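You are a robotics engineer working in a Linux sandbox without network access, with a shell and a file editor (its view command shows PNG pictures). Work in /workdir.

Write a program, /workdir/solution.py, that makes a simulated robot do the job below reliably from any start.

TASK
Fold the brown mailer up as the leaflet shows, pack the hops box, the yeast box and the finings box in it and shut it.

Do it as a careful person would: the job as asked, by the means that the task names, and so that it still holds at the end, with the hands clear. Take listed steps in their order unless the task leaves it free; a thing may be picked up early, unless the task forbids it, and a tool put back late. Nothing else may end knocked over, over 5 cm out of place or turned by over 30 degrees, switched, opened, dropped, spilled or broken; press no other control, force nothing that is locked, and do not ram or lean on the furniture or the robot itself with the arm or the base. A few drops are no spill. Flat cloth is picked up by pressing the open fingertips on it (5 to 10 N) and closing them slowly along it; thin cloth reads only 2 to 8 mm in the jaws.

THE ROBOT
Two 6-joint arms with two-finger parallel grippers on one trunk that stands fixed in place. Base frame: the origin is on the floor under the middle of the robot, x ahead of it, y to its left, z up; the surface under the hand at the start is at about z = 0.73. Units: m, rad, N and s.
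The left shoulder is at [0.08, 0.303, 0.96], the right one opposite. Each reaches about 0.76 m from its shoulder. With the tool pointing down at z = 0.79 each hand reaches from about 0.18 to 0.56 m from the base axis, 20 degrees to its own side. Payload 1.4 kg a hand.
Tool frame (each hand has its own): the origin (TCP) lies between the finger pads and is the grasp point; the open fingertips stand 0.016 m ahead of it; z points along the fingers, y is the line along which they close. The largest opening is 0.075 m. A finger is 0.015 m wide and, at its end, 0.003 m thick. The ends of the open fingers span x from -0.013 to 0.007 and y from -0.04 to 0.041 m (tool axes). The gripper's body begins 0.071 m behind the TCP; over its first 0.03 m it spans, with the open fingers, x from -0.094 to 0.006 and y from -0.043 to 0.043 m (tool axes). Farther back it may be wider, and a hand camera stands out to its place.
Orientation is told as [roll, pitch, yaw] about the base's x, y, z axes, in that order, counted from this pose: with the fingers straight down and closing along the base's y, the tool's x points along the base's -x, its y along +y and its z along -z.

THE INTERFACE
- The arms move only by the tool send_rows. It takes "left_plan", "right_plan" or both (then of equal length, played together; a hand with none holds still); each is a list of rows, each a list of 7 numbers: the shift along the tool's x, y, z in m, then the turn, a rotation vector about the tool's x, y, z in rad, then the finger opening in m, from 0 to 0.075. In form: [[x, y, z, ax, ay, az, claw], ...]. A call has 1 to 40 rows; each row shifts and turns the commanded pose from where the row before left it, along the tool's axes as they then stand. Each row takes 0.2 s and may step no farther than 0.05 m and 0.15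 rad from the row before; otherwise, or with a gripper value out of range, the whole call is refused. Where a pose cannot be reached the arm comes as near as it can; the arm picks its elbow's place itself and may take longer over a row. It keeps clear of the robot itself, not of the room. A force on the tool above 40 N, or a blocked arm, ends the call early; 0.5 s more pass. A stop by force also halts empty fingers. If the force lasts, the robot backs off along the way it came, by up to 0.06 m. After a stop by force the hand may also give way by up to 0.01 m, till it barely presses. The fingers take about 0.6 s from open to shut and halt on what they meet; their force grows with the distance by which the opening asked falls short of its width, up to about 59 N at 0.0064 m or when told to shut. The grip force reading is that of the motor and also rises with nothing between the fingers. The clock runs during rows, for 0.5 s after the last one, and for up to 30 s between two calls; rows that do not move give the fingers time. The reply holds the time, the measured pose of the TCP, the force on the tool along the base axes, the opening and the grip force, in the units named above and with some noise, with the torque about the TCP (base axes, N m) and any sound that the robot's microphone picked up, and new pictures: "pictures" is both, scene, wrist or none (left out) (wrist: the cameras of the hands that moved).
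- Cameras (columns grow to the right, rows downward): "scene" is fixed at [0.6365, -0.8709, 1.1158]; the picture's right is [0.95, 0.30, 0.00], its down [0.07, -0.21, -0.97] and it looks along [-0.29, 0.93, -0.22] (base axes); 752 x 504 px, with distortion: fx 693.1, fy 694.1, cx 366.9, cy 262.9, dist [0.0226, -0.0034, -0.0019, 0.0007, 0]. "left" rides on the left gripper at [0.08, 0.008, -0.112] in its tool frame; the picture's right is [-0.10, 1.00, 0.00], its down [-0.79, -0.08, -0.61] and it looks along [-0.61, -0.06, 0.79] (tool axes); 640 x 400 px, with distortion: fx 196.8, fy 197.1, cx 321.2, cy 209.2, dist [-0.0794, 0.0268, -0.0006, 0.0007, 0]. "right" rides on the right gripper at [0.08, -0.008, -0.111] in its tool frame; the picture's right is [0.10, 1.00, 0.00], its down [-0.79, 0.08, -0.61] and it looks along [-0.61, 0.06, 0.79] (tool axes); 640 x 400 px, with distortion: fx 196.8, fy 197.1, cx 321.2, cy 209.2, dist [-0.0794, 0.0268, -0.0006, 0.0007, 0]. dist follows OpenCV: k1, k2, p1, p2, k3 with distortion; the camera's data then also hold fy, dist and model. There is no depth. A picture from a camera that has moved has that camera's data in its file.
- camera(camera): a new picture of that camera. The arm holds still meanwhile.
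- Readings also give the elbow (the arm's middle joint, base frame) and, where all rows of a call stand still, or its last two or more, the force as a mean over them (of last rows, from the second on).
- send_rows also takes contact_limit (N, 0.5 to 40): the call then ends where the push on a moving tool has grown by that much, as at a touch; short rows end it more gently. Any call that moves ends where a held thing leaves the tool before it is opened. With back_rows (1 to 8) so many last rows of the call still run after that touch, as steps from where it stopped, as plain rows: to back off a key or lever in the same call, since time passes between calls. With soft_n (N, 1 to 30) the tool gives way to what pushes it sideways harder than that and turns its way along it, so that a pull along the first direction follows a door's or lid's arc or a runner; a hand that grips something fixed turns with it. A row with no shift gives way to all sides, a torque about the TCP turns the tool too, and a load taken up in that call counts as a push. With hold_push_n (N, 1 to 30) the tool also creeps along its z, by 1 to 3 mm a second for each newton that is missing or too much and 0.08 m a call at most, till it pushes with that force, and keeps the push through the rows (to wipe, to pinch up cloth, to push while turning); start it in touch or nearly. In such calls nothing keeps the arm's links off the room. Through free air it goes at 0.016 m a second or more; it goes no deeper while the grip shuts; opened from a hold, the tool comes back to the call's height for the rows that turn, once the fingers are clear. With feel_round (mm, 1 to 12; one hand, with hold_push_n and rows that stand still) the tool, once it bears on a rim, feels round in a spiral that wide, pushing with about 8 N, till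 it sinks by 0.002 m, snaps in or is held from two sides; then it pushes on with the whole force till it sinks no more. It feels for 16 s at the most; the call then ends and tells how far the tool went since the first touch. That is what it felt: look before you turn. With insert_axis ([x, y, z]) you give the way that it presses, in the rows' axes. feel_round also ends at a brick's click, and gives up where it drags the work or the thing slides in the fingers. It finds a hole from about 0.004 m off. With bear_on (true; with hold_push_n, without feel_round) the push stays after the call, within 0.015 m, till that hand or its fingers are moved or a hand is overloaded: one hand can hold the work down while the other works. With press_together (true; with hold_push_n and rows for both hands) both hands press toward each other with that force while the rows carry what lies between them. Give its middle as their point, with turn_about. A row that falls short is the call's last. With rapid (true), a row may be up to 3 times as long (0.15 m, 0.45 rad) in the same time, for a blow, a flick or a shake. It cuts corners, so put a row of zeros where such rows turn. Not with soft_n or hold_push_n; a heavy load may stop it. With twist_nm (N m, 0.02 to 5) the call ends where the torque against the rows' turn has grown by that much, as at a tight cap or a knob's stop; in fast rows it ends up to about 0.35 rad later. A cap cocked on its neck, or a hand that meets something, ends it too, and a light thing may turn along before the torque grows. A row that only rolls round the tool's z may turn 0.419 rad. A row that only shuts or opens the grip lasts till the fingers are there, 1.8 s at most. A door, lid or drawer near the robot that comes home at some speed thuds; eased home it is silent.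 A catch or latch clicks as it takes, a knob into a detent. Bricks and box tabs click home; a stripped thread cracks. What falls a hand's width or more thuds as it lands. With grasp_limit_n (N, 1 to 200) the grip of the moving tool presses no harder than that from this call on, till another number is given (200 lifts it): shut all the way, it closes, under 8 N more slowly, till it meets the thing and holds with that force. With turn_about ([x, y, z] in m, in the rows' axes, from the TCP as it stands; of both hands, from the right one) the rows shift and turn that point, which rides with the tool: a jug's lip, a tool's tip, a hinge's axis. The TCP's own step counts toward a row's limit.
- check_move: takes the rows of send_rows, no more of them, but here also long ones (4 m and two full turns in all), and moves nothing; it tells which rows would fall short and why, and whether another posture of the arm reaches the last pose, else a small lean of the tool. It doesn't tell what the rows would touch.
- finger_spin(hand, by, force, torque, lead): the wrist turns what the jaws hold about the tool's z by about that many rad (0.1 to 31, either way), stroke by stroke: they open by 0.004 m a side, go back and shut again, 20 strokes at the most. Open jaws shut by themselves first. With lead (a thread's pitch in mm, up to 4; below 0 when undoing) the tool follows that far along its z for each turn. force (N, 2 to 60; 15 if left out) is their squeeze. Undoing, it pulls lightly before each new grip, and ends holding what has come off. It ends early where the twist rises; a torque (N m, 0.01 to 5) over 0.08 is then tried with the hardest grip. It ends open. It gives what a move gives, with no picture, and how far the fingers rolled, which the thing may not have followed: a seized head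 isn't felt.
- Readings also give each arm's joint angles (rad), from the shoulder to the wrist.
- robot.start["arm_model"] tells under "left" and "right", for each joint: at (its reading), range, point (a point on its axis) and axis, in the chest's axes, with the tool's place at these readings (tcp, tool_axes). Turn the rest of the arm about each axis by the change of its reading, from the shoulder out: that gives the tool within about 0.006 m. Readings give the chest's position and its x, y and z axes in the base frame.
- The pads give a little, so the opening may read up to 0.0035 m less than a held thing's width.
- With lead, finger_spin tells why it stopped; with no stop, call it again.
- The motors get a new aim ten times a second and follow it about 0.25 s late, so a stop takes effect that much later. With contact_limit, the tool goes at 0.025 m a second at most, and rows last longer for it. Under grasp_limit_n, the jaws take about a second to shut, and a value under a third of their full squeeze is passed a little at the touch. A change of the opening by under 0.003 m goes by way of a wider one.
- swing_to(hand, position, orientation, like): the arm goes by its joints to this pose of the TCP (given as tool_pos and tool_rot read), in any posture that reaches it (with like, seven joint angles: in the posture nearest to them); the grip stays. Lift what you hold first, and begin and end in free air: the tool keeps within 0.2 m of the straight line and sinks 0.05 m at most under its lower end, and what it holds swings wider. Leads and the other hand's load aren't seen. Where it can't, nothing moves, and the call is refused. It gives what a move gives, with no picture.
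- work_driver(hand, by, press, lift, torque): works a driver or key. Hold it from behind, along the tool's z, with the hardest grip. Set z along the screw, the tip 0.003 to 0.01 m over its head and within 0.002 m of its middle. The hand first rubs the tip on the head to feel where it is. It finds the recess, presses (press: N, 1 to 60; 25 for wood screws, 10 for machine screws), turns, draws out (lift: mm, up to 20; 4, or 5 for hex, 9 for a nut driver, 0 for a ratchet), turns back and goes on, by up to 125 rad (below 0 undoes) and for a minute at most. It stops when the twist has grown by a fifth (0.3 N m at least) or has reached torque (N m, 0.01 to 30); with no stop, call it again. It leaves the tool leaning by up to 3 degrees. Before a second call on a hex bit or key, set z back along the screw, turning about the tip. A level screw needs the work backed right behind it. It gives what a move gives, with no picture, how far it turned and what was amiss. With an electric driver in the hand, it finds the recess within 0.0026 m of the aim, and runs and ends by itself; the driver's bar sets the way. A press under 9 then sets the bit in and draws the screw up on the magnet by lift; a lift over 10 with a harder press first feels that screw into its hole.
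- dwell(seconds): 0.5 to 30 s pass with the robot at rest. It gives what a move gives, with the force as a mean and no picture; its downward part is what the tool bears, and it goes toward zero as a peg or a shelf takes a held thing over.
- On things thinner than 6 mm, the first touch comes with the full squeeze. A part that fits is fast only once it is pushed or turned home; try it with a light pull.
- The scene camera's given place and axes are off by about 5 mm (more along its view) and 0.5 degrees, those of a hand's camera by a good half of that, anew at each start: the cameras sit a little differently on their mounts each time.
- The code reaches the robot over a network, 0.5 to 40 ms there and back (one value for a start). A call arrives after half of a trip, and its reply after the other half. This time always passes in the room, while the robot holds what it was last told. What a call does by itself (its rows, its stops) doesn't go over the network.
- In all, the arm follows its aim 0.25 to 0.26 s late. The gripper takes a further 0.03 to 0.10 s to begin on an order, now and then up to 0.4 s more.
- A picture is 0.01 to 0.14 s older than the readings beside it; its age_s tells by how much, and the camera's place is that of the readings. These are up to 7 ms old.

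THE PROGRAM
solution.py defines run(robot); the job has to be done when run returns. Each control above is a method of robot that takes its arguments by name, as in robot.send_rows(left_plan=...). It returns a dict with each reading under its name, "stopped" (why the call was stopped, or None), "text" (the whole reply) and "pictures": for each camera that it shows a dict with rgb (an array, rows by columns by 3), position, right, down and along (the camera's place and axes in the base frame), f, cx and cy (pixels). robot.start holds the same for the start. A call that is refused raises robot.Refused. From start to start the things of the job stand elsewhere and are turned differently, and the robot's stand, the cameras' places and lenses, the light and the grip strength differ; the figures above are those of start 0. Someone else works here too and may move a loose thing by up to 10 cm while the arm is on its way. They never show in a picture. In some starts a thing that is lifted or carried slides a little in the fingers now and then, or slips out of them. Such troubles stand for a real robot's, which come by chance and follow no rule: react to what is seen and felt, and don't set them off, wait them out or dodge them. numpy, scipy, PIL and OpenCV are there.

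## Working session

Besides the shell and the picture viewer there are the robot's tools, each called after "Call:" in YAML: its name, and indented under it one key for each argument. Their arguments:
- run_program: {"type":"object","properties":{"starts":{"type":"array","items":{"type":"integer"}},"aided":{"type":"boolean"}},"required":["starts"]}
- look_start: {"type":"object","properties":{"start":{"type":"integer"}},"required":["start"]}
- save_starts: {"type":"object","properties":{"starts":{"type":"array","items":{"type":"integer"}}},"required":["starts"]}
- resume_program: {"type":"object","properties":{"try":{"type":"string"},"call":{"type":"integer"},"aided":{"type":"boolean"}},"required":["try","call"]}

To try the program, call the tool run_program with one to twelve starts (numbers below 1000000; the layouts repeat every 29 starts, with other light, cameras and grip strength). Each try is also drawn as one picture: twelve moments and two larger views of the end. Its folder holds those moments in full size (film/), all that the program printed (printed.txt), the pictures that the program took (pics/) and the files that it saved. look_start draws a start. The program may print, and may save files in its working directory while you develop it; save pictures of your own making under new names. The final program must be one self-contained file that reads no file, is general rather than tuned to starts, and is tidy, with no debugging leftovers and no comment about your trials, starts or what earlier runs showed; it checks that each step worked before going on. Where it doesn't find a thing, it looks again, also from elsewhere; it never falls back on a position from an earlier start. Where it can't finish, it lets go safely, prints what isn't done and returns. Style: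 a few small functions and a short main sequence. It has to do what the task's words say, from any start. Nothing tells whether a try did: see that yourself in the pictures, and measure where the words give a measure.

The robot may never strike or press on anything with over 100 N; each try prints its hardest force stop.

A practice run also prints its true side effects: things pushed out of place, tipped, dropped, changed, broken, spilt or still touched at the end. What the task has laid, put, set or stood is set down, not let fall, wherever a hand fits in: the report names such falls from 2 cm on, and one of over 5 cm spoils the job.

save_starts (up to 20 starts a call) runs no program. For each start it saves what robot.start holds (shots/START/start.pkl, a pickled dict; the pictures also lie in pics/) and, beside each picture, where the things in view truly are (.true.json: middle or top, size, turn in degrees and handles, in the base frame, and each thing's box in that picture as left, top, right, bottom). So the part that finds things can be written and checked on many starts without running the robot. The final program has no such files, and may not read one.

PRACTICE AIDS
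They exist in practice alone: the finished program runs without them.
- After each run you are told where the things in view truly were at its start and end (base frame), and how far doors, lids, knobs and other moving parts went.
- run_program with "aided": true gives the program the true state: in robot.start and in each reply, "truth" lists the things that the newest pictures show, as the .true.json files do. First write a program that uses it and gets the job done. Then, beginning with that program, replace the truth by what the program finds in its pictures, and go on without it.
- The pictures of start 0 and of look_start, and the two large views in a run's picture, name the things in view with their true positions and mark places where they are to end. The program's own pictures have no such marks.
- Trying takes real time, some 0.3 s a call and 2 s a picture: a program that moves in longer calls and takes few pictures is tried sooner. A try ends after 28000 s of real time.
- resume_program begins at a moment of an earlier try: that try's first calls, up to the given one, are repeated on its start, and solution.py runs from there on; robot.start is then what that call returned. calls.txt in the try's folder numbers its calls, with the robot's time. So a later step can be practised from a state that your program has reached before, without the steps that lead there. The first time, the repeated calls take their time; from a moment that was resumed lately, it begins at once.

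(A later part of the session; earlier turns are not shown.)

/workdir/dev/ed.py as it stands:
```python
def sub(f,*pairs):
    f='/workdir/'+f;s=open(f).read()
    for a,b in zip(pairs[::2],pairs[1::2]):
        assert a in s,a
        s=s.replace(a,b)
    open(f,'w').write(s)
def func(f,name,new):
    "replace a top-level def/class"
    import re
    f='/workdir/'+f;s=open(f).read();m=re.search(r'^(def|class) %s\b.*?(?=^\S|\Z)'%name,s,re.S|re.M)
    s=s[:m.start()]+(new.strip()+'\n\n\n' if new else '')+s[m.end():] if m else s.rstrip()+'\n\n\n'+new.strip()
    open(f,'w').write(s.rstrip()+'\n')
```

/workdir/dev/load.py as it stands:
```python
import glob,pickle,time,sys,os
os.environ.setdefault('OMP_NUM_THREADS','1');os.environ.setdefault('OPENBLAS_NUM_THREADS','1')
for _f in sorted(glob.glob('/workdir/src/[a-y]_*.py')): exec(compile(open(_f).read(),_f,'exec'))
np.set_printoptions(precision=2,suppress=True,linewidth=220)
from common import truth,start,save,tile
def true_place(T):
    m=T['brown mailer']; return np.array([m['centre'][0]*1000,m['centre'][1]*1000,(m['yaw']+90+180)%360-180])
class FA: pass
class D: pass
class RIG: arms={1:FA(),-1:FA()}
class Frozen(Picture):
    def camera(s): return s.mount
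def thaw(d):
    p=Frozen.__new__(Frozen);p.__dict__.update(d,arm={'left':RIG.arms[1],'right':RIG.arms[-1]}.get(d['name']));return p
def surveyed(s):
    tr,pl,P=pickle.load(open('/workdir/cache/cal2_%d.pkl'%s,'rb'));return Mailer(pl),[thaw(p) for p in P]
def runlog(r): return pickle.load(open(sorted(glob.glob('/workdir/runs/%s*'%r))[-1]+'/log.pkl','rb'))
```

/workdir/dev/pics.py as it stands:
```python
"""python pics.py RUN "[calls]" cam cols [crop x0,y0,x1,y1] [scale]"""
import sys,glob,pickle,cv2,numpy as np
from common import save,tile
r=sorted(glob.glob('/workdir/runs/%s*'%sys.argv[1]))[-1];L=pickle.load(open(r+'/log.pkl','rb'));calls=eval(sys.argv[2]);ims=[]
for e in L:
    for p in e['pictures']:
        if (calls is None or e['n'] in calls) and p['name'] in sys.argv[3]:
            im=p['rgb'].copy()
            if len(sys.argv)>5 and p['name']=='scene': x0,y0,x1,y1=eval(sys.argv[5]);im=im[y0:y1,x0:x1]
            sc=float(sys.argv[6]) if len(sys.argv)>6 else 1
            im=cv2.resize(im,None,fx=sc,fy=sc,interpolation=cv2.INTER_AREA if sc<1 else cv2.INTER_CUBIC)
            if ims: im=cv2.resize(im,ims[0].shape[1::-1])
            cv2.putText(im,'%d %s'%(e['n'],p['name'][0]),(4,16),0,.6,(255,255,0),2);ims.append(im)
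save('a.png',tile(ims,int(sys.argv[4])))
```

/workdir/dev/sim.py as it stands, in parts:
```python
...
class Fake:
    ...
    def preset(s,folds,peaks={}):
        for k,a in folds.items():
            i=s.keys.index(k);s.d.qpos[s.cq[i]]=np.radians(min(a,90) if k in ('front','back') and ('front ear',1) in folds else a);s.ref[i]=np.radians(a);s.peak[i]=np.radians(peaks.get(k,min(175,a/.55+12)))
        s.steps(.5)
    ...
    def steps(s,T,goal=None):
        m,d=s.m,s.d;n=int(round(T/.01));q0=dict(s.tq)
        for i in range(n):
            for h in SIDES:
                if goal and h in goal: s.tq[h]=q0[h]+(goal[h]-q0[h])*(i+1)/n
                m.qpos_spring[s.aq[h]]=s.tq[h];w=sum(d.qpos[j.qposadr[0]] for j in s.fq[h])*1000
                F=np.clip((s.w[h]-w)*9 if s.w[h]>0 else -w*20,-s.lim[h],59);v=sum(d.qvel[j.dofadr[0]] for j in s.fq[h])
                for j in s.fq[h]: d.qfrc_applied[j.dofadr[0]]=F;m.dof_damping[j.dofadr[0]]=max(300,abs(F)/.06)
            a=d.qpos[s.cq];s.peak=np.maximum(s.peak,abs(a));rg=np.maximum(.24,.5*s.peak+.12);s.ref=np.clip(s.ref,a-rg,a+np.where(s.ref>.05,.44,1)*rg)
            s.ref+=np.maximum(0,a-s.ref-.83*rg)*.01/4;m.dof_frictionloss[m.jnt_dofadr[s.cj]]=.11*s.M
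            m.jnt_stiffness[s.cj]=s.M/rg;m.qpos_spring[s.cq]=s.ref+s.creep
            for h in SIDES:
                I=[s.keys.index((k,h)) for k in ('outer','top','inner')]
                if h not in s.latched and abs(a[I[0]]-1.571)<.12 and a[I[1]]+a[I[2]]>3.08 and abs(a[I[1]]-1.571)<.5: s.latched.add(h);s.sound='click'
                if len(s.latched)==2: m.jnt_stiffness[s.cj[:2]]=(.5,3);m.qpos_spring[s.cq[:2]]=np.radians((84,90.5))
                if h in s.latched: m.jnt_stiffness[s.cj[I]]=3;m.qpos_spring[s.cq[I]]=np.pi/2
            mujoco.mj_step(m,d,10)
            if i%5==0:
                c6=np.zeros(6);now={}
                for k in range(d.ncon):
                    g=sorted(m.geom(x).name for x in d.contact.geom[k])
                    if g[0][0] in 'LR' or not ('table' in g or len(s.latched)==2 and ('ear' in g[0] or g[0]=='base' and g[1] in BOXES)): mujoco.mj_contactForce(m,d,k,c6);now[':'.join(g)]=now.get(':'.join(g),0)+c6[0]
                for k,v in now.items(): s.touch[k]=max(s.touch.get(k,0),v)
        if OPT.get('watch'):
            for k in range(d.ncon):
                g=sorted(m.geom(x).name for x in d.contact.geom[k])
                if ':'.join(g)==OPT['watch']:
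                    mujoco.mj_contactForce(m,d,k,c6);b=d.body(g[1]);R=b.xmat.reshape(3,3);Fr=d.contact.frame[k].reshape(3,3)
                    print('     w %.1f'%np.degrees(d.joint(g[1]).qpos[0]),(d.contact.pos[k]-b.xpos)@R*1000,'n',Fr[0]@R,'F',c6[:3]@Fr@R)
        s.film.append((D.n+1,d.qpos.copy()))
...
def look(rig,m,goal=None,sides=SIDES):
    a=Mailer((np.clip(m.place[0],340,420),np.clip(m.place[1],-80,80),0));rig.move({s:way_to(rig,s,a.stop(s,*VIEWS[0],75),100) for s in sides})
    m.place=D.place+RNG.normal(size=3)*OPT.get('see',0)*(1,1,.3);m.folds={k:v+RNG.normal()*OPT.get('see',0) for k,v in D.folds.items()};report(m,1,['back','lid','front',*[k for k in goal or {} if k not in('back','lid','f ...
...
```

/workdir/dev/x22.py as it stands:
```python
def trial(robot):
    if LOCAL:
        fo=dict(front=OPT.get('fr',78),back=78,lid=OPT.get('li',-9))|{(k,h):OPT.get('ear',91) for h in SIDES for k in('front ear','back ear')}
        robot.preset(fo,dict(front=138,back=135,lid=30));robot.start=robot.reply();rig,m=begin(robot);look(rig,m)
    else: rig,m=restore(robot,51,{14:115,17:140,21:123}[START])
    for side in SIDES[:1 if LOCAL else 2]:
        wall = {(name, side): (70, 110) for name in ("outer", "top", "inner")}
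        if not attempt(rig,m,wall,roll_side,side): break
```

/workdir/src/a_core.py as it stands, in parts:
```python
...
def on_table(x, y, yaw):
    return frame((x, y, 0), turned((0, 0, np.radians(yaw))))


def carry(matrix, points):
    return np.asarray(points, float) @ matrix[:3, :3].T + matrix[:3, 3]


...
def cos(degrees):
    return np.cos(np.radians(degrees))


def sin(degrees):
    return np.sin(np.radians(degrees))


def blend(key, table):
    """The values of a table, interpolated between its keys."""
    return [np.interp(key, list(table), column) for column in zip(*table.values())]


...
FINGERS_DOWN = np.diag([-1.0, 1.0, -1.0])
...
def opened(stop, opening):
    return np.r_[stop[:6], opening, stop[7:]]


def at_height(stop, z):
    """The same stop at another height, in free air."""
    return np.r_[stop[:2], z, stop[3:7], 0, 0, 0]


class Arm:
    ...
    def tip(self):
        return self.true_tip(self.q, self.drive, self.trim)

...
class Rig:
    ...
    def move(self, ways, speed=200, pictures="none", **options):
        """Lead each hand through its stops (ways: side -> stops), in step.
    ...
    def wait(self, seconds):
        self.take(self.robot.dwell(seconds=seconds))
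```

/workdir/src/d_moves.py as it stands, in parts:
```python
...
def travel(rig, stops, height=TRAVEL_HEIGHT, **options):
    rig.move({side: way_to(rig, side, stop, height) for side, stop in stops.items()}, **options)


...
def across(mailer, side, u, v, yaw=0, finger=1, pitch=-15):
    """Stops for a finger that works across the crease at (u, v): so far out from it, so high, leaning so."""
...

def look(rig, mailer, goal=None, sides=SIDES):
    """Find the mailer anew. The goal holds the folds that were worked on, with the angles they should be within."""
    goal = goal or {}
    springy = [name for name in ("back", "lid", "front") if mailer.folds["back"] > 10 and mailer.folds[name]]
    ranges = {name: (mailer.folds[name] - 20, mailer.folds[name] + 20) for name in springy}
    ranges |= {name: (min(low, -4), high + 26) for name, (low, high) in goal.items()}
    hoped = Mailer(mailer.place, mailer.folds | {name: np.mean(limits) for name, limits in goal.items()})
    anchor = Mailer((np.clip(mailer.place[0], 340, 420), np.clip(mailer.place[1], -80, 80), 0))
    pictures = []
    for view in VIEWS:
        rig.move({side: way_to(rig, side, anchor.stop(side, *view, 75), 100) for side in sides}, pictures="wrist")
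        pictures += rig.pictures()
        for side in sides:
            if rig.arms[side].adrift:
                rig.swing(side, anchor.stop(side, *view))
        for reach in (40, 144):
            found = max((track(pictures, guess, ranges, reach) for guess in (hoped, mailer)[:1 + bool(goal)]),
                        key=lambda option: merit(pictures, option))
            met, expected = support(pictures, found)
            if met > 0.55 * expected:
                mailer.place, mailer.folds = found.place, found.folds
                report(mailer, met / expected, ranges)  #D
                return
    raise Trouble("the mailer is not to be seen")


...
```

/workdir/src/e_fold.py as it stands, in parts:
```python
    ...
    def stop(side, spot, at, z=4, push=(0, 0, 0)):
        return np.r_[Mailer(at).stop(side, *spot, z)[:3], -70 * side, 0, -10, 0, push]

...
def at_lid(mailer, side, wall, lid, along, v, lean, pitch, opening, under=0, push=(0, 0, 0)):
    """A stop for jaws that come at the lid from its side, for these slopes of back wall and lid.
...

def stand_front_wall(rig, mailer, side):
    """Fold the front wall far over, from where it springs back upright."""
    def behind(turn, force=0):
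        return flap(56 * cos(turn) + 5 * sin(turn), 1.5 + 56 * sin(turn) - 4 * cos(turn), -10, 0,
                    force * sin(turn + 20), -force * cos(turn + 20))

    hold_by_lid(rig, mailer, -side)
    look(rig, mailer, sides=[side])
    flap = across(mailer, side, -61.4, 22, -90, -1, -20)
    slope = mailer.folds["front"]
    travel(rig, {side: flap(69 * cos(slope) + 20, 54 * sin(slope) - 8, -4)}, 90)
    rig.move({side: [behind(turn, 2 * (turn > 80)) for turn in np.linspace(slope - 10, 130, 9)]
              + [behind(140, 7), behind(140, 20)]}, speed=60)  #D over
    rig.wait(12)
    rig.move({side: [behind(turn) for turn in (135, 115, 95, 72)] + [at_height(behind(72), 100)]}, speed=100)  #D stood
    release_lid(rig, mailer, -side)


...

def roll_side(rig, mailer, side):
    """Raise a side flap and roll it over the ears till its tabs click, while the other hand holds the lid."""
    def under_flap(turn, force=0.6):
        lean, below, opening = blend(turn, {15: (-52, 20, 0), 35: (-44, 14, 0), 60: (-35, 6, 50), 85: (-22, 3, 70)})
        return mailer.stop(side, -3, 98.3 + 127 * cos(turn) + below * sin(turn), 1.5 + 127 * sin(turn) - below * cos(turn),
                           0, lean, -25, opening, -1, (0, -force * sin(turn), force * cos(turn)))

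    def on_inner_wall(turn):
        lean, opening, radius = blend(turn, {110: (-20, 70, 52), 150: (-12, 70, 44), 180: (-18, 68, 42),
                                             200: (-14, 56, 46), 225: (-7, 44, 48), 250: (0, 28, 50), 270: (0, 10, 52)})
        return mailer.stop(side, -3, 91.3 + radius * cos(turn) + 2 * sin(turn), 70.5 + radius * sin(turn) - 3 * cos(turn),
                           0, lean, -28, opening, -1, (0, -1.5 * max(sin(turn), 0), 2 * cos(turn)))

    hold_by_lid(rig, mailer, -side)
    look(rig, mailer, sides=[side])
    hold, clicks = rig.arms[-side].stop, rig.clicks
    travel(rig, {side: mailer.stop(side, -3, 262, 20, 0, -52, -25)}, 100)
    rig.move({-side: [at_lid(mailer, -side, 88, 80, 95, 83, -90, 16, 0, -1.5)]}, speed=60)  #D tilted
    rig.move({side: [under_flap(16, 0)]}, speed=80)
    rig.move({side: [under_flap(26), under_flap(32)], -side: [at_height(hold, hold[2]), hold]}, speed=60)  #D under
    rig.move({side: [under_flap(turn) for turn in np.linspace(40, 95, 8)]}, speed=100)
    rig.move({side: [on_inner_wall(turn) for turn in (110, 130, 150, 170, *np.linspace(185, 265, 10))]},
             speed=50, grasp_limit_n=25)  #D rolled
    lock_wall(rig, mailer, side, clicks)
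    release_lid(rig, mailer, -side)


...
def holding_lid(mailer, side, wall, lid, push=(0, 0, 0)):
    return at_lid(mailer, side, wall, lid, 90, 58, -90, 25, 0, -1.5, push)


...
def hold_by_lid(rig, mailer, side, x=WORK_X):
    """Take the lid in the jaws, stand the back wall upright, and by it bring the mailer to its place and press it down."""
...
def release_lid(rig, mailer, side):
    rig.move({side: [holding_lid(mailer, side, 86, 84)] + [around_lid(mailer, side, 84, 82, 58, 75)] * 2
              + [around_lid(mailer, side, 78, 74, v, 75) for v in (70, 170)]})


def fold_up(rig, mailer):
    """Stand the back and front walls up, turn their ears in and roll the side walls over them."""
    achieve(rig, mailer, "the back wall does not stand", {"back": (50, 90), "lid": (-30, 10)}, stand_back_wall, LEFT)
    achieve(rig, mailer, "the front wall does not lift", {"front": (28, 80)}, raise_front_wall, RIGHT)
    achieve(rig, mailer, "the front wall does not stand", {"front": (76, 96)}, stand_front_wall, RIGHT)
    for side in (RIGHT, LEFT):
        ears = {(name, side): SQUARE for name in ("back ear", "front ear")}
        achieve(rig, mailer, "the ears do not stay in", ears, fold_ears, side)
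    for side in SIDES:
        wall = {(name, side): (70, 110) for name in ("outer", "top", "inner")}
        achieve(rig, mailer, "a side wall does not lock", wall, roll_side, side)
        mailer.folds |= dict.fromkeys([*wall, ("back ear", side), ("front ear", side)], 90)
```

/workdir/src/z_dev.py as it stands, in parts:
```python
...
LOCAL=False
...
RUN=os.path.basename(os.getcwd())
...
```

```bash
cd /workdir/dev; python - <<'E'
from ed import *
func('src/e_fold.py','roll_side','''
def bend_side(rig, mailer, side):
    """Tilt the mailer by the lid to get a finger under a side flap, raise the flap and bend its end inward."""
    def under_flap(turn, force=0.6):
        lean, below = blend(turn, {15: (-52, 20), 35: (-44, 14), 60: (-35, 6), 85: (-22, 3)})
        return mailer.stop(side, -3, 98.3 + 127 * cos(turn) + below * sin(turn), 1.5 + 127 * sin(turn) - below * cos(turn),
                           0, lean, -25, push=(0, -force * sin(turn), force * cos(turn)))

    def on_inner_wall(turn, radius=50):
        return mailer.stop(side, -3, 91.3 + radius * cos(turn) + 2 * sin(turn), 70.5 + radius * sin(turn) - 3 * cos(turn),
                           0, -15, -28, push=(0, -1.5 * sin(turn), 2 * cos(turn)))

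    hold = rig.arms[-side].stop
    tilt = at_lid(mailer, -side, 88, 80, 95, 83, -90, 16, 0, -1.5) - holding_lid(mailer, -side, 89, 82)
    travel(rig, {side: mailer.stop(side, -3, 262, 20, 0, -52, -25)}, 100)
    rig.move({-side: [at_height(hold, hold[2]) + tilt]}, speed=60)  #D tilted
    rig.move({side: [under_flap(16, 0)]}, speed=80)
    rig.move({side: [under_flap(26), under_flap(32)], -side: [at_height(hold, hold[2]), hold]}, speed=60)  #D under
    rig.move({side: [under_flap(turn) for turn in np.linspace(40, 95, 8)]
              + [on_inner_wall(turn) for turn in np.linspace(110, 185, 5)]}, speed=80)  #D bent
    rig.move({side: [on_inner_wall(turn, radius) for turn, radius in ((160, 50), (120, 55), (80, 70))]})


def roll_side(rig, mailer, side):
    """With the jaws astride a bent side flap, roll it over the ears and press it down till its tabs click."""
    def on_wall(turn, radius, lean, opening, down=0):
        return mailer.stop(side, -3, 98.3 + radius * cos(turn) + 1.5 * sin(turn), 1.5 + radius * sin(turn) - 1.5 * cos(turn),
                           0, lean, -28, opening, 1, (0, 0, -down))

    def squeezing(force):
        return mailer.stop(side, -3, 95, 17, 0, 0, -28, push=(0, 0, -force))

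    slope, clicks = mailer.folds["outer", side], rig.clicks
    travel(rig, {side: on_wall(slope - 22, 100, -58, 75)}, 100)
    rig.move({side: [on_wall(turn, 56, -57, 75) for turn in np.linspace(slope - 15, 91, 5)]}, speed=80)  #D raised
    rig.move({side: [on_wall(91, 56, -45, 60, 1), on_wall(91, 56, -35, 42, 3), on_wall(91, 57, -28, 28, 6)]},
             speed=20, grasp_limit_n=25)  #D flat
    rig.move({side: [on_wall(90, *step) for step in ((55, -12, 26, 6), (50, -5, 24, 5), (44, 0, 22, 5), (36, 0, 20, 4),
                                                     (28, 0, 17, 4), (22, 0, 14, 4), (16, 0, 11, 4))]}, speed=25)  #D rolled
    for force in (8, 14, 20, 26):
        rig.move({side: [squeezing(force)] * 4})  #D down
        if rig.clicks > clicks + 1:
            break
    rig.move({side: [squeezing(0)] + [opened(squeezing(0), 40)] * 3 + [opened(at_height(squeezing(0), 90), 40)]}, grasp_limit_n=200)


def fold_side(rig, mailer, side):
    """Fold a side wall while the other hand holds the lid and keeps the back wall upright."""
    hold_by_lid(rig, mailer, -side)
    look(rig, mailer, sides=[side])
    if mailer.folds["outer", side] < 20:
        bend_side(rig, mailer, side)
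        look(rig, mailer, {("outer", side): (30, 60), ("top", side): (0, 50), ("inner", side): (0, 50)}, [side])
    slope = mailer.folds["back"]
    rig.move({-side: [rig.arms[-side].stop + holding_lid(mailer, -side, 91, 90) - holding_lid(mailer, -side, slope, 90)]}, speed=30)  #D upright
    roll_side(rig, mailer, side)
    release_lid(rig, mailer, -side)
''')
func('src/e_fold.py','lock_wall','')
sub('dev/x22.py','roll_side','fold_side')
sub('src/e_fold.py','wall, roll_side, side','wall, fold_side, side')
sub('dev/sim.py',"s.sound='click'","s.sound='click click'")
E
./par "x22 365 0 0" fr=76 "fr=82 li=1"
```

```text
== fr=76
1 look t4 1.00 [365   0   0] err [0 0 0] BA 78 LI -9 FR 76
4   lid held r e[0 0 0] w3 F0 m [0 0 0] FR=76 BA=90 LI=-9
5 look t12 1.00 [365   0   0] err [0 0 0] BA 90 LI -10 FR 76
7   tilted r e[0 0 0] w3 F0 m [ 3  0 -2] tilt 9 FR=76 BA=88 LI=-9 ro=8
9   under l e[0 0 0] w-0 F0 r e[1 0 0] w3 F0 m [0 0 0] FR=76 BA=88 LI=-7 lo=21 lt=10 li=9
10   # l_backear:l_outer 2, l_frontear:l_top 3, l_frontear:l_inner 10
10   bent l e[1 1 0] w-0 F0 r e[ 1 -1  0] w3 F0 m [0 0 0] FR=76 BA=88 LI=-7 lt=46 li=56
11   # l_frontear:l_inner 6
12 look t31 1.00 [365   0   0] err [0 0 0] BA 87 LI -6 FR 76 lo 36 lt 22 li 23
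13   # base:l_backear 1, base:r_backear 1
13   upright r e[ 1 -1  0] w3 F0 m [0 0 0] FR=76 BA=92 LI=-11 lo=36 lt=22 li=23
15   # base:l_backear 1, base:r_backear 1, l_backear:l_outer 5
15   raised l e[1 2 1] w75 F0 r e[ 2 -2  0] w3 F0 m [1 0 0] FR=76 BA=92 LI=-11 lt=-9 li=9
16   # base:l_backear 4, base:r_backear 4, l_backear:l_outer 12, Lbody:l_inner 20
16   flat l e[ 2 -1  7] w32 F0 r e[ 2 -2  0] w3 F0 m [ 1 -1  0] FR=76 BA=92 LI=-11 lt=-57 li=53
17   # base:l_backear 4, base:r_backear 4, Lbody:l_inner 50, l_frontear:l_outer 28
17   rolled l e[16 27 30] w36 F0 r e[ 2 -3  0] w3 F0 m [ 2 -1 -1] FR=86 BA=92 LI=-11 lo=61 lt=-94 li=160
18   # base:l_backear 1, base:r_backear 1, Lbody:l_inner 21, l_inner:l_outer 7
18   down l e[21 29 26] w40 F0 r e[ 3 -4  0] w3 F0 m [ 3 -2 -1] FR=89 BA=92 LI=-11 lo=56 lt=-91 li=165
19   # base:l_backear 1, base:r_backear 1, l_frontear:l_outer 21, l_inner:l_outer 13
19   down l e[23 30 24] w42 F0 r e[ 4 -5  0] w3 F0 m [ 4 -2 -2] FR=90 BA=92 LI=-11 lo=54 lt=-89 li=166
20   # base:l_backear 1, base:r_backear 1
20   down l e[25 30 23] w43 F0 r e[ 5 -6  0] w3 F0 m [ 4 -3 -2] FR=91 BA=92 LI=-12 lo=53 lt=-88 li=166
21   # base:l_backear 1, base:r_backear 1, base:l_frontear 2, base:r_frontear 1
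21   down l e[27 30 22] w44 F0 r e[ 5 -6  0] w3 F0 m [ 5 -3 -2] FR=92 BA=92 LI=-12 lo=52 lt=-87 li=167
22   # base:l_backear 1, base:r_backear 1, l_inner:l_outer 36, Lbody:l_inner 46
24 look t57 1.00 [363  -5  -1] err [0 0 0] BA 74 LI -9 FR 82 lo 48 lt -34 li 98
sim 57 s in 18 s
== fr=82 li=1
1 look t4 1.00 [365   0   0] err [0 0 0] BA 78 LI 1 FR 82
4   lid held r e[ 1  0 -1] w3 F0 m [-8  0  0] FR=82 BA=81 LI=8
5 look t12 1.00 [357   0   0] err [0 0 0] BA 81 LI 9 FR 82
7   tilted r e[-1 -1 -1] w3 F0 m [ 2  0 -1] tilt 9 FR=82 BA=82 LI=4 ro=9
9   under l e[0 0 0] w-0 F0 r e[ 0  0 -1] w3 F0 m [3 1 0] FR=82 BA=84 LI=5 lo=22 lt=10 li=9
10   # l_frontear:l_outer 1, l_backear:l_outer 2, l_frontear:l_top 4, l_backear:l_top 3, l_frontear:l_inner 3, l_backear:l_inner 3
10   bent l e[ 1  2 -1] w-0 F0 r e[ 2 -1 -1] w3 F0 m [ 3  0 -1] FR=82 BA=82 LI=8 lfe=100 lbe=100 lt=68 li=31
11   # l_frontear:l_inner 2, l_backear:l_top 1, l_backear:l_inner 0
12 look t31 1.00 [360   0   0] err [0 0 0] BA 81 LI 8 FR 82 lo 38 lt 31 li 10
13   upright r e[ 3 -1 -1] w3 F0 m [0 0 0] FR=82 BA=90 lfe=100 lbe=100 lo=38 lt=31 li=10
15   # l_backear:l_outer 3
15   raised l e[1 2 0] w75 F0 r e[ 3 -2 -1] w3 F0 m [0 0 0] FR=82 BA=90 lfe=100 lbe=100
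16   # l_backear:l_outer 13, Lbody:l_inner 21
16   flat l e[ 2 -3  9] w35 F0 r e[ 4 -3 -1] w3 F0 m [ 1 -2  0] FR=82 BA=90 lfe=99 lbe=99 lt=-12 li=6
17   # l_backear:l_outer 30, Lbody:l_inner 111, l_frontear:l_outer 1, l_inner:l_outer 34
17   rolled l e[ 5 27 13] w56 F0 r e[ 3 -4 -1] w3 F0 m [ 1 -2  0] FR=82 BA=91 lo=51 lt=-82 li=168
18   # l_backear:l_outer 21, l_inner:l_outer 29, Lbody:l_inner 9
18   down l e[ 5 27 10] w59 F0 r e[ 3 -5  0] w3 F0 m [ 1 -3  0] FR=82 BA=91 lo=48 lt=-79 li=169
19   down l e[ 5 28  8] w61 F0 r e[ 3 -5  0] w3 F0 m [ 1 -3  0] FR=83 BA=92 lo=46 lt=-76 li=169
20   down l e[ 5 29  6] w63 F0 r e[ 3 -5  0] w3 F0 m [ 1 -3  0] FR=83 BA=92 lo=44 lt=-73 li=168
21   down l e[ 5 30  3] w65 F0 r e[ 3 -5  0] w3 F0 m [ 1 -3  0] FR=83 BA=92 lo=42 lt=-69 li=167
22   # l_backear:l_outer 31, l_inner:l_outer 38, Lbody:l_inner 74
24 look t57 1.00 [359 -12   0] err [0 0 0] BA 77 LI 2 FR 80 lo 49 lt -42 li 100
sim 58 s in 18 s
```

```bash
cd /workdir/dev; python - <<'E'
from ed import *
func('src/e_fold.py','bend_side','''
def under_flap(mailer, side, turn, radius=127):
    """A stop for a finger that bears a side flap at this slope."""
    lean, below, opening = blend(turn, {15: (-52, 20, 0), 35: (-44, 14, 0), 60: (-35, 6, 50), 85: (-22, 3, 70)})
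    return mailer.stop(side, -3, 98.3 + radius * cos(turn) + below * sin(turn), 1.5 + radius * sin(turn) - below * cos(turn),
                       0, lean, -25, opening, -1, (0, -0.6 * sin(turn), 0.6 * cos(turn)))


def lift_side(rig, mailer, side):
    """Tilt the mailer by the lid to get a finger under a side flap, and bend the flap up off the table."""
    hold = rig.arms[-side].stop
    tilt = at_lid(mailer, -side, 88, 80, 95, 83, -90, 16, 0, -1.5) - holding_lid(mailer, -side, 89, 82)
    travel(rig, {side: mailer.stop(side, -3, 262, 20, 0, -52, -25)}, 100)
    rig.move({-side: [at_height(hold, hold[2]) + tilt]}, speed=60)
    rig.move({side: [under_flap(mailer, side, 16)]}, speed=80)
    rig.move({side: [under_flap(mailer, side, turn) for turn in (26, 32)], -side: [at_height(hold, hold[2]), hold]}, speed=60)
    rig.move({side: [under_flap(mailer, side, turn) for turn in (45, 58, 72, 58, 45, 30)] + [under_flap(mailer, side, 22, 175)]}, speed=120)
''')
func('src/e_fold.py','roll_side','''
def roll_side(rig, mailer, side):
    """Raise a side flap, flatten its top on the ears and stroke its end down inside, with the jaws astride it."""
    def on_inner_wall(turn, radius, lean):
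        return mailer.stop(side, -3, 91.3 + radius * cos(turn) + 2 * sin(turn), 70.5 + radius * sin(turn) - 3 * cos(turn),
                           0, lean, -28, 68, -1, (0, -1.5 * sin(turn), 2 * cos(turn)))

    def on_outer_wall(radius, lean, opening, down, turn=90):
        return mailer.stop(side, -3, 98.3 + radius * cos(turn) + 1.5 * sin(turn), 1.5 + radius * sin(turn) - 1.5 * cos(turn),
                           0, lean, -28, opening, 1, (0, 0, -down))

    slope = mailer.folds["outer", side]
    if mailer.folds["top", side] + mailer.folds["inner", side] < 60:
        way = ([under_flap(mailer, side, 20, 175)] + [under_flap(mailer, side, turn) for turn in np.linspace(20, 95, 9)]
               + [on_inner_wall(*step) for step in ((110, 52, -20), (130, 50, -18), (150, 48, -18), (172, 48, -21))])
    else:
        way = [on_outer_wall(100, -58, 75, 0, slope - 22)] + [on_outer_wall(56, -55, 75, 0, turn) for turn in np.linspace(slope - 15, 90, 5)]
    travel(rig, {side: way[0]}, 100)
    rig.move({side: way}, speed=90)  #D raised
    rig.move({side: [on_outer_wall(*step) for step in ((56, -22, 58, 2), (56, -29, 42, 3), (57, -28, 28, 6))]},
             speed=20, grasp_limit_n=25)  #D flat
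    rig.move({side: [on_outer_wall(*step) for step in ((55, -12, 26, 6), (50, -5, 24, 5), (44, 0, 22, 5), (36, 0, 20, 4),
                                                       (28, 0, 17, 4), (22, 0, 14, 4), (16, 0, 11, 4))]}, speed=25)  #D rolled


def lock_wall(rig, mailer, side, clicks):
    """Squeeze a rolled wall together and press it down, till the count of clicks has grown by its two tabs."""
    def squeezing(force):
        return mailer.stop(side, -3, 95, 17, 0, 0, -28, push=(0, 0, -force))

    for force in (8, 14, 20, 26):
        rig.move({side: [squeezing(force)] * 4})  #D down
        if rig.clicks > clicks + 1:
            break
    rig.move({side: [squeezing(0)] + [opened(squeezing(0), 40)] * 3 + [opened(at_height(squeezing(0), 90), 40)]}, grasp_limit_n=200)
''')
sub('src/e_fold.py','''    if mailer.folds["outer", side] < 20:
        bend_side(rig, mailer, side)
        look(rig, mailer, {("outer", side): (30, 60), ("top", side): (0, 50), ("inner", side): (0, 50)}, [side])
    slope = mailer.folds["back"]
''','''    if mailer.folds["outer", side] < 14:
        lift_side(rig, mailer, side)
        look(rig, mailer, {("outer", side): (14, 40)}, [side])
    slope, clicks = mailer.folds["back"], rig.clicks
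''','''    roll_side(rig, mailer, side)
''','''    roll_side(rig, mailer, side)
    lock_wall(rig, mailer, side, clicks)
''','-side, 91, 90)','-side, 90, 90)')
E
./par "x22 365 0 0" fr=76 "fr=82 li=1"
```

```text
== fr=76
1 look t4 1.00 [365   0   0] err [0 0 0] BA 78 LI -9 FR 76
4   lid held r e[0 0 0] w3 F0 m [0 0 0] FR=76 BA=90 LI=-9
5 look t12 1.00 [365   0   0] err [0 0 0] BA 90 LI -10 FR 76
11 look t28 1.00 [365   0   0] err [0 0 0] BA 87 LI -6 FR 76 lo 25
12   # base:l_backear 1, base:r_backear 1
12   upright r e[ 1 -1  0] w3 F0 m [0 0 0] FR=76 BA=92 LI=-11 lo=25
13   # base:l_backear 1, base:r_backear 1
14   # base:l_backear 1, base:r_backear 1, l_frontear:l_top 2, l_backear:l_outer 1, l_frontear:l_inner 5
14   raised l e[1 0 0] w68 F0 r e[ 1 -1  0] w3 F0 m [1 0 0] FR=76 BA=92 LI=-11 lfe=98 lt=54 li=33
15   # l_frontear:l_inner 14, base:l_backear 0, base:r_backear 1, l_backear:l_outer 5, l_frontear:l_top 8
15   flat l e[ 0  2 -1] w28 F0 r e[ 1 -1  0] w3 F0 m [1 0 0] FR=76 BA=92 LI=-11 lt=40 li=75
16   # l_frontear:l_top 543, l_frontear:l_inner 625, l_backear:l_outer 17
16   rolled l e[ 15 -14  30] w39 F0 r e[ 1 -1  0] w3 F0 m [ 1  0 -1] FR=76 BA=92 LI=-11 lt=23 li=109
17   # l_frontear:l_top 576, l_frontear:l_inner 662, l_backear:l_outer 8, base:l_backear 3, base:r_backear 3
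17   down l e[ 17 -16  29] w41 F0 r e[ 2 -2  0] w3 F0 m [ 2  0 -1] FR=75 BA=92 LI=-11 lt=24 li=108
18   # base:l_backear 3, base:r_backear 3, l_frontear:l_top 607, l_frontear:l_inner 692
18   down l e[ 18 -17  29] w41 F0 r e[ 3 -4  0] w3 F0 m [ 3 -1 -1] FR=75 BA=92 LI=-11 lt=24 li=108
19   # base:l_backear 3, base:r_backear 3, l_frontear:l_top 624, l_frontear:l_inner 726
19   down l e[ 20 -18  28] w42 F0 r e[ 4 -5  0] w3 F0 m [ 4 -2 -2] FR=75 BA=92 LI=-11 lt=23 li=108
20   # base:l_backear 3, base:r_backear 3, l_frontear:l_top 654, l_frontear:l_inner 750
20   down l e[ 21 -19  28] w43 F0 r e[ 5 -6  0] w3 F0 m [ 5 -2 -2] FR=75 BA=92 LI=-11 lt=23 li=109
21   # base:l_backear 2, base:r_backear 2, l_frontear:l_top 648, l_frontear:l_inner 866, l_frontear:l_outer 12, l_backear:l_outer 5, l_inner:l_wing 1
23 look t56 1.00 [344   2  -1] err [0 0 0] BA 76 LI -9 FR 74 lo 51 lt 26 li 64
sim 57 s in 18 s
== fr=82 li=1
1 look t4 1.00 [365   0   0] err [0 0 0] BA 78 LI 1 FR 82
4   lid held r e[ 1  0 -1] w3 F0 m [-8  0  0] FR=82 BA=81 LI=8
5 look t12 1.00 [357   0   0] err [0 0 0] BA 81 LI 9 FR 82
11 look t28 1.00 [360   0   0] err [0 0 0] BA 82 LI 8 FR 82 lo 25
12   upright r e[ 3 -1 -1] w3 F0 m [0 0 0] FR=82 BA=89 lo=25
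14   # l_backear:l_outer 2, l_frontear:l_top 2
14   raised l e[ 1 -1  0] w68 F0 r e[ 3 -1 -1] w3 F0 m [0 0 0] FR=83 BA=88 lt=71 li=13
15   # l_frontear:l_top 5, l_backear:l_outer 3, l_frontear:l_inner 5
15   flat l e[ 1  2 -1] w28 F0 r e[ 3 -1 -1] w3 F0 m [0 0 0] FR=83 BA=88 lt=76 li=31
16   # l_frontear:l_top 38, l_backear:l_outer 3, l_backear:l_inner 1, l_frontear:l_outer 1, l_backear:l_top 19, base:l_inner 1 / sound: click click
16   rolled l e[-3  0 -2] w11 F0 r e[ 3 -1 -1] w3 F0 m [0 0 0] FR=85 BA=88
17   # l_frontear:l_top 44, base:l_inner 3
17   down l e[-3  0 -2] w10 F0 r e[ 4 -1 -1] w3 F0 m [0 0 0] FR=85 BA=88
18   # base:l_inner 5, l_frontear:l_inner 0, l_backear:l_inner 1
19   # l_frontear:l_top 31, l_backear:l_top 16
20 look t52 1.00 [361   0  -1] err [0 0 0] BA 88 LI 0 FR 85 lo 90 lt 88 li 90
sim 53 s in 15 s
```

```bash
cd /workdir/dev
python - <<'E'
from ed import *
func('src/e_fold.py','stand_front_wall','''
def push_front_wall(rig, mailer, side, peak, force=0):
    """Push the front wall over from outside to this slope, and bear on it there for a while with this force."""
    def behind(turn, force=0):
        return flap(56 * cos(turn) + 5 * sin(turn), 1.5 + 56 * sin(turn) - 4 * cos(turn), -10, 0,
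                    force * sin(turn + 20), -force * cos(turn + 20))

    flap = across(mailer, side, -61.4, 22, -90, -1, -20)
    slope = mailer.folds["front"]
    travel(rig, {side: flap(69 * cos(slope) + 20, 54 * sin(slope) - 8, -4)}, 90)
    rig.move({side: [behind(turn, 2 * (turn > 100)) for turn in np.linspace(slope - 10, peak, 9)]}, speed=60)
    for share in (0.5, 1, 1) * bool(force):
        bear_on(rig, side, behind(peak, share * force)[7:])
        rig.wait(4)
    rig.move({side: [behind(turn) for turn in np.linspace(peak - 5, 72, 4)] + [at_height(behind(72), 100)]}, speed=100)  #D stood


def stand_front_wall(rig, mailer, side):
    """Fold the front wall far over, from where it springs back upright."""
    hold_by_lid(rig, mailer, -side)
    look(rig, mailer, sides=[side])
    push_front_wall(rig, mailer, side, 140, 15)
    release_lid(rig, mailer, -side)
''')
sub('src/d_moves.py','def look(','''def bear_on(rig, side, push):
    """Push with this force from where the fingertips have got to."""
    arm = rig.arms[side]
    rig.move({side: [np.r_[arm.tip[:3, 3], arm.stop[3:7], push]]}, speed=30)  #D bear


def look(''')
sub('src/e_fold.py','''    slope, clicks = mailer.folds["back"], rig.clicks
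''','''    if mailer.folds["front"] < 85:
        push_front_wall(rig, mailer, side, 93)
    slope, clicks = mailer.folds["back"], rig.clicks
''')
E
cd ..; ./mk x22
```

```text
(no output)
```

Call:
resume_program:
  try: "051_start14"
  call: 115
  aided: true

```text
start 14: the program ran to its end; ended at 468 s after 25 calls; force stops 1, the hardest at 45 N; side effects: none; picture: runs/052_start14/film.png
truly, at the start (base frame, m): brown mailer middle [0.316, -0.143, 0.731], turned -107.0 degrees; hops box middle [0.542, 0.056, 0.738], turned 16.0 degrees; brown mailer inside top [0.32, -0.144, 0.733], turned -107.0 degrees; yeast box middle [0.487, -0.42, 0.738], turned 142.0 degrees; finings box middle [0.612, -0.379, 0.738], turned -79.0 degrees; brown mailer left front ear middle [0.262, 0.002, 0.731], turned to -0.0 degrees (shut 90.0, open 0.0); brown mailer left outer wall middle [0.356, -0.016, 0.731], turned to 0.0 degrees (shut 90.0, open 0.0); brown mailer front wall middle [0.225, -0.114, 0.731], turned to 0.0 degrees (shut 90.0, open 0.0); brown mailer left wall top middle [0.367, 0.02, 0.731], turned to 0.0 degrees (shut 90.0, open 0.0); brown mailer left inner wall middle [0.378, 0.056, 0.731], turned to 0.0 degrees (shut 90.0, open 0.0); brown mailer right outer wall middle [0.277, -0.27, 0.731], turned to 0.0 degrees (shut 90.0, open 0.0); brown mailer right wall top middle [0.266, -0.306, 0.731], turned to 0.0 degrees (shut 90.0, open 0.0); brown mailer left back ear middle [0.443, -0.054, 0.731], turned to 0.0 degrees (shut 90.0, open 0.0); brown mailer right inner wall middle [0.255, -0.342, 0.731], turned to 0.0 degrees (shut 90.0, open 0.0); brown mailer right back ear middle [0.371, -0.288, 0.731], turned to 0.0 degrees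 (shut 90.0, open 0.0); brown mailer right front ear middle [0.19, -0.232, 0.731], turned to -0.0 degrees (shut 90.0, open 0.0)
truly, at the end (base frame, m): brown mailer middle [0.37, -0.025, 0.731], turned -91.0 degrees; hops box middle [0.663, 0.203, 0.738], turned -9.0 degrees; brown mailer inside top [0.374, -0.025, 0.733], turned -91.0 degrees; yeast box middle [0.487, -0.42, 0.738], turned 142.0 degrees; finings box middle [0.612, -0.379, 0.738], turned -79.0 degrees; brown mailer left inner wall middle [0.371, 0.092, 0.815], turned to 31.1 degrees (shut 90.0, open 0.0); brown mailer left wall top middle [0.372, 0.117, 0.788], turned to 54.5 degrees (shut 90.0, open 0.0); brown mailer right lid wing middle [0.46, -0.14, 0.857], turned to 0.0 degrees (shut 90.0, open 0.0); brown mailer right front ear middle [0.332, -0.118, 0.766], turned to 93.0 degrees (shut 90.0, open 0.0); brown mailer left front ear middle [0.335, 0.071, 0.766], turned to 88.5 degrees (shut 90.0, open 0.0); brown mailer left outer wall middle [0.371, 0.095, 0.758], turned to 49.8 degrees (shut 90.0, open 0.0); brown mailer left lid wing middle [0.463, 0.086, 0.857], turned to 0.5 degrees (shut 90.0, open 0.0); brown mailer right inner wall middle [0.366, -0.233, 0.732], turned to 0.3 degrees (shut 90.0, open 0.0); brown mailer right wall top middle [0.367, -0.196, 0.732], turned to 0.2 degrees (shut 90.0, open 0.0); brown mailer right outer wall middle [0.367, -0.158, 0.732], turned to 0.2 degrees (shut 90.0, open 0.0); brown mailer right back ear middle [0.41, -0.121, 0.77], turned to 89.9 degrees (shut 90.0, open 0.0)
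truly, parts that move: brown mailer left front ear turns from 90 (shut) to 0 (open) degrees: -0 at the start, -18.4 to 162.2 on the way, 88.5 at the end; brown mailer left outer wall turns from 90 (shut) to 0 (open) degrees: 0 at the start, -0.3 to 90.4 on the way, 49.8 at the end; brown mailer front wall turns from 90 (shut) to 0 (open) degrees: 0 at the start, 0 to 144.5 on the way, 86.2 at the end; brown mailer left wall top turns from 90 (shut) to 0 (open) degrees: 0 at the start, -0.4 to 98 on the way, 54.5 at the end; brown mailer left inner wall turns from 90 (shut) to 0 (open) degrees: 0 at the start, 0 to 62.4 on the way, 31.1 at the end; brown mailer right outer wall turns from 90 (shut) to 0 (open) degrees: 0 at the start, 0 to 7.8 on the way, 0.2 at the end; brown mailer right wall top turns from 90 (shut) to 0 (open) degrees: 0 at the start, -0.4 to 0.2 on the way, 0.2 at the end; brown mailer left back ear turns from 90 (shut) to 0 (open) degrees: 0 at the start, -1 to 153.2 on the way, 88.8 at the end
```

```bash
cd /workdir; cut -c1-170 runs/052*/notes.txt
```

```text
118   lid held r e[-6 -2 -3] w2 F11 m [-17  -1  -1] FR=83 BA=82 LI=5
120 look t415 0.78 [349 -31   0] BA 80 LI 7 FR 84
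126 look t431 0.78 [358 -27   0] err [1 1 0] BA 85 LI 3 FR 83 lo 29
129   stood l e[ 2 -2  1] w0 F5 r e[-3  0 -2] w2 F6 m [-1 -1  0] FR=86 BA=86 lo=28
130   upright r e[ 0  0 -2] w2 F8 m [-1 -1  0] FR=86 BA=87 lo=28
132   raised l e[-5  3 -2] w69 F5 r e[ 0  0 -2] w2 F6 m [-1 -1  1] FR=86 BA=87 lt=77 li=11
133   flat l e[-4  2 -4] w31 F7 r e[ 0  0 -2] w2 F6 m [-1 -1  1] FR=87 BA=87 lfe=99 li=13
134   # stopped in row 3 (left hand): the held thing left the tool; the commanded pose is now the measured one
135   # stopped in row 13 (left hand): the force on the tool passed its limit at 45 N (the readings are from after the stop); the commanded pose is now the measured one
135 interrupted fold_side
140 look t467 0.75 [356 -29  -1] BA 77 LI 0 FR 87 lo 50 lt -8 li 94
```

```bash
cd /workdir/dev; cat > lg.py <<'E'
"""python lg.py RUN a b side : tips and stops in the mailer's axes"""
from load import *
L=runlog(sys.argv[1]);a,b,s=map(int,sys.argv[2:5]);np.set_printoptions(precision=0)
for e in L:
    if a<=e['n']<=b:
        M=np.linalg.inv(on_table(*e['place']));T=M@e['tips'][s]
        print(e['n'],'t%.1f'%e['t'],'tip',T[:3,3],Rotation.from_matrix(T[:3,:3]@FINGERS_DOWN).as_euler('ZXY',degrees=True),'w%.0f'%e['opening'][s],'stop',carry(M,e['stops'][s][:3]),e['stops'][s][3:],'F',np.array(e['force'][s]))
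E
python lg.py 052 132 137 1; python pics.py 052 "[132,133,134,135]" scene 2
```

```text
132 t452.1 tip [-6. 80. 66.] [ -0. -20. -27.] w69 stop [-2. 76. 68.] [ -0. -21. -28.  68.  -0.  -0.  -2.] F [0. 0. 5.]
133 t454.2 tip [-6. 90. 62.] [ -0. -27. -27.] w31 stop [-2. 88. 65.] [ -0. -28. -28.  28.   0.   0.  -6.] F [-3.  2.  6.]
134 t455.3 tip [-7. 91. 61.] [  0. -21. -27.] w29 stop [-3. 96. 18.] [ -0.   0. -28.  11.   0.   0.  -4.] F [ 3. -1.  1.]
135 t458.4 tip [-3. 91. 38.] [  0.  -1. -29.] w20 stop [-4. 97. 18.] [ -0.   0. -28.  11.   0.   0.  -4.] F [-7.  6. 15.]
136 t460.8 tip [-56.  92. 129.] [  0.  -1. -29.] w50 stop [-56.  92. 134.] [ -0.  -1. -29.  50.   0.   0.   0.] F [ 0.  0. -4.]
137 t463.1 tip [-58.  94. 128.] [  1.  -0. -29.] w50 stop [-56.  92. 134.] [ -0.  -1. -29.  50.   0.   0.   0.] F [ 1.  0. -4.]
```

View /workdir/v/a.png

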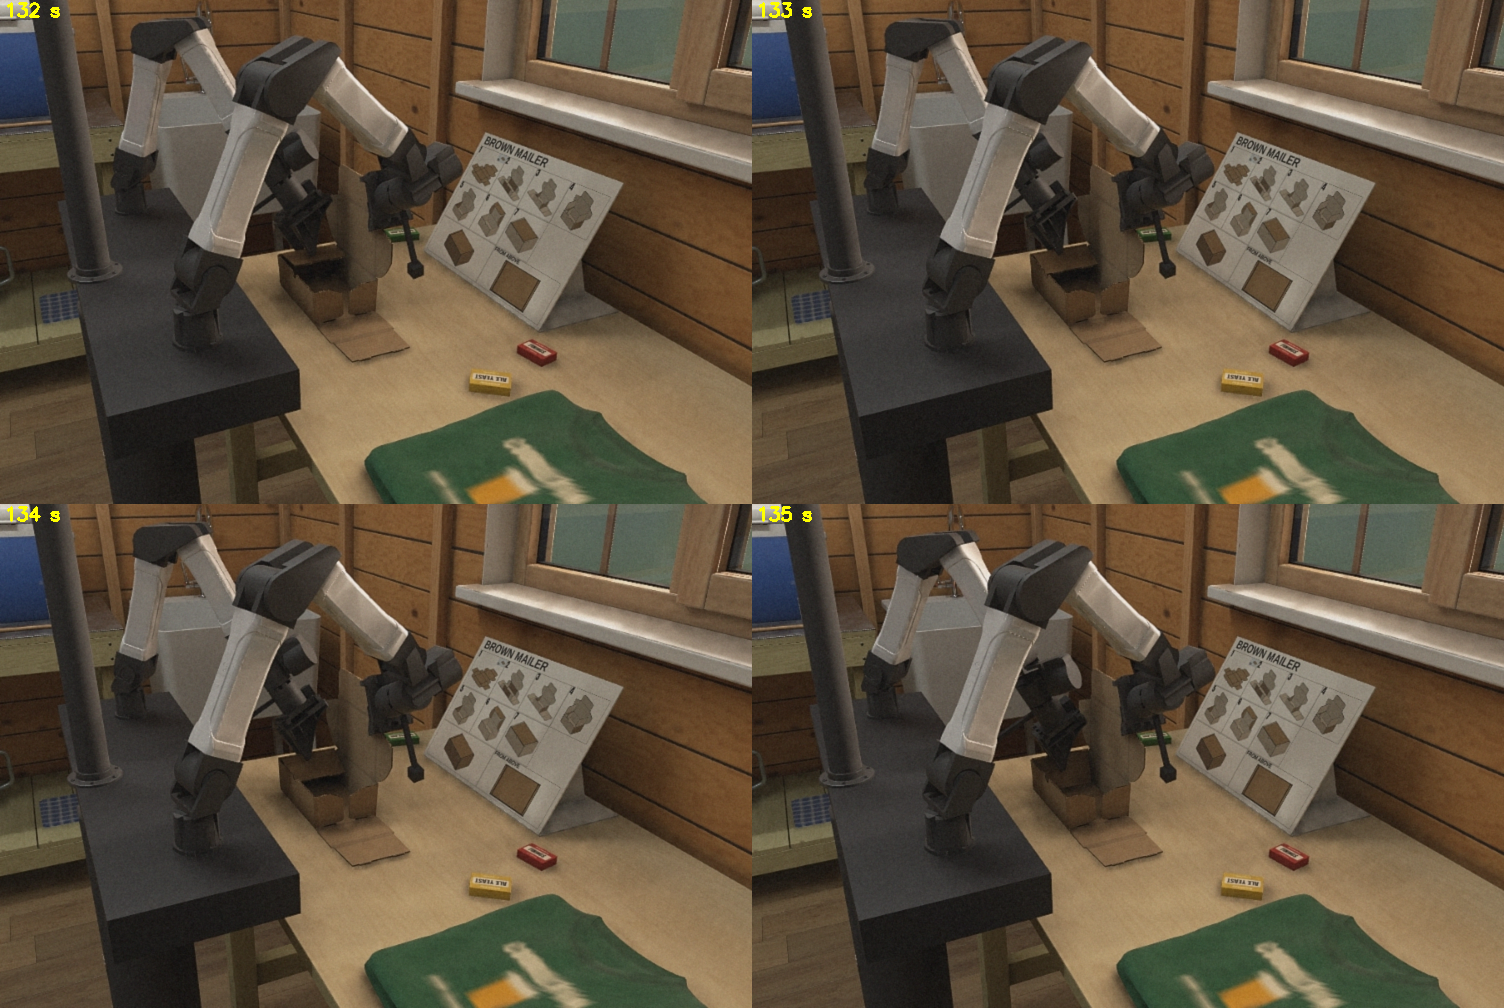

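```bash
cd /workdir/dev; python - <<'E'
from ed import *
func('src/e_fold.py','roll_side','''
def roll_side(rig, mailer, side):
    """Raise a side flap and roll it over the ears, with one finger behind it and one on its end."""
    def on_inner_wall(turn):
        lean, opening, radius = blend(turn, {110: (-20, 70, 52), 150: (-16, 70, 46), 180: (-20, 62, 41),
                                             200: (-14, 54, 45), 225: (-7, 44, 48), 250: (0, 28, 50), 270: (0, 10, 52)})
        return mailer.stop(side, -3, 91.3 + radius * cos(turn) + 2 * sin(turn), 70.5 + radius * sin(turn) - 3 * cos(turn),
                           0, lean, -28, opening, -1, (0, -1.5 * max(sin(turn), 0), 2 * cos(turn)))

    def on_outer_wall(turn, radius=56,lean=-55,opening=75,down=0):
        return mailer.stop(side, -3, 98.3 + radius * cos(turn) + 1.5 * sin(turn), 1.5 + radius * sin(turn) - 1.5 * cos(turn),
                           0, lean, -28, opening, 1,(0,0,-down))

    slope = mailer.folds["outer", side]
    if mailer.folds["top", side] + mailer.folds["inner", side] < 60:
        way = ([under_flap(mailer, side, 20, 175)] + [under_flap(mailer, side, turn) for turn in np.linspace(20, 95, 9)]
               + [on_inner_wall(turn) for turn in (110, 130, 150, 170)])
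    else:
        way = [on_outer_wall(slope - 22, 100)] + [on_outer_wall(turn) for turn in np.linspace(slope - 15, 90, 5)]
    travel(rig, {side: way[0]}, 100)
    rig.move({side: way}, speed=90)  #D raised
    if LOCAL and OPT.get('flat'): rig.move({side: [on_outer_wall(90,*step) for step in ((56, -22, 58, 2), (56, -29, 42, 3), (57, -28, 28, 6),(55,-16,36,5))]},speed=20)  #D
    rig.move({side: [on_inner_wall(turn) for turn in np.linspace(185, 265, 10)]}, speed=50, grasp_limit_n=25)  #D rolled
''')
sub('dev/x22.py',"        robot.preset(","        globals()['push_front_wall']=lambda *a:0\n        robot.preset(")
E
./par "x22 365 0 0 con=0" fr=79 "fr=79 flat=1" fr=81 "fr=81 flat=1" | grep "==\|rolled\|raised"; cd ..; ./mk x22
```

```text
== fr=79
14   raised l e[ 1 -1  1] w65 F0 r e[ 1 -1  0] w3 F0 m [1 0 0] FR=80 BA=92 LI=-11 lfe=97 lt=64 li=20
15   rolled l e[ 2 -3  8] w24 F0 r e[ 1 -1  0] w3 F0 m [ 1  0 -1] FR=81 BA=92 LI=-11 lt=47 li=115
== fr=79 flat=1
14   raised l e[ 1 -1  1] w65 F0 r e[ 1 -1  0] w3 F0 m [1 0 0] FR=80 BA=92 LI=-11 lfe=97 lt=64 li=20
16   rolled l e[2 0 3] w15 F0 r e[ 1 -1  0] w3 F0 m [ 1  0 -1] FR=83 BA=92 LI=-11 lt=52 li=120
== fr=81
14   raised l e[ 1 -1  1] w65 F0 r e[ 1 -1  0] w3 F0 m [1 0 0] FR=82 BA=92 LI=-11 lt=65 li=18
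15   rolled l e[2 1 1] w15 F0 r e[ 1 -1  0] w3 F0 m [1 0 0] FR=84 BA=92 LI=-11 lt=62 li=112
== fr=81 flat=1
14   raised l e[ 1 -1  1] w65 F0 r e[ 1 -1  0] w3 F0 m [1 0 0] FR=82 BA=92 LI=-11 lt=65 li=18
16   rolled l e[1 1 0] w15 F0 r e[ 1 -1  0] w3 F0 m [1 0 0] FR=85 BA=92 LI=-11 lt=73 li=102
```

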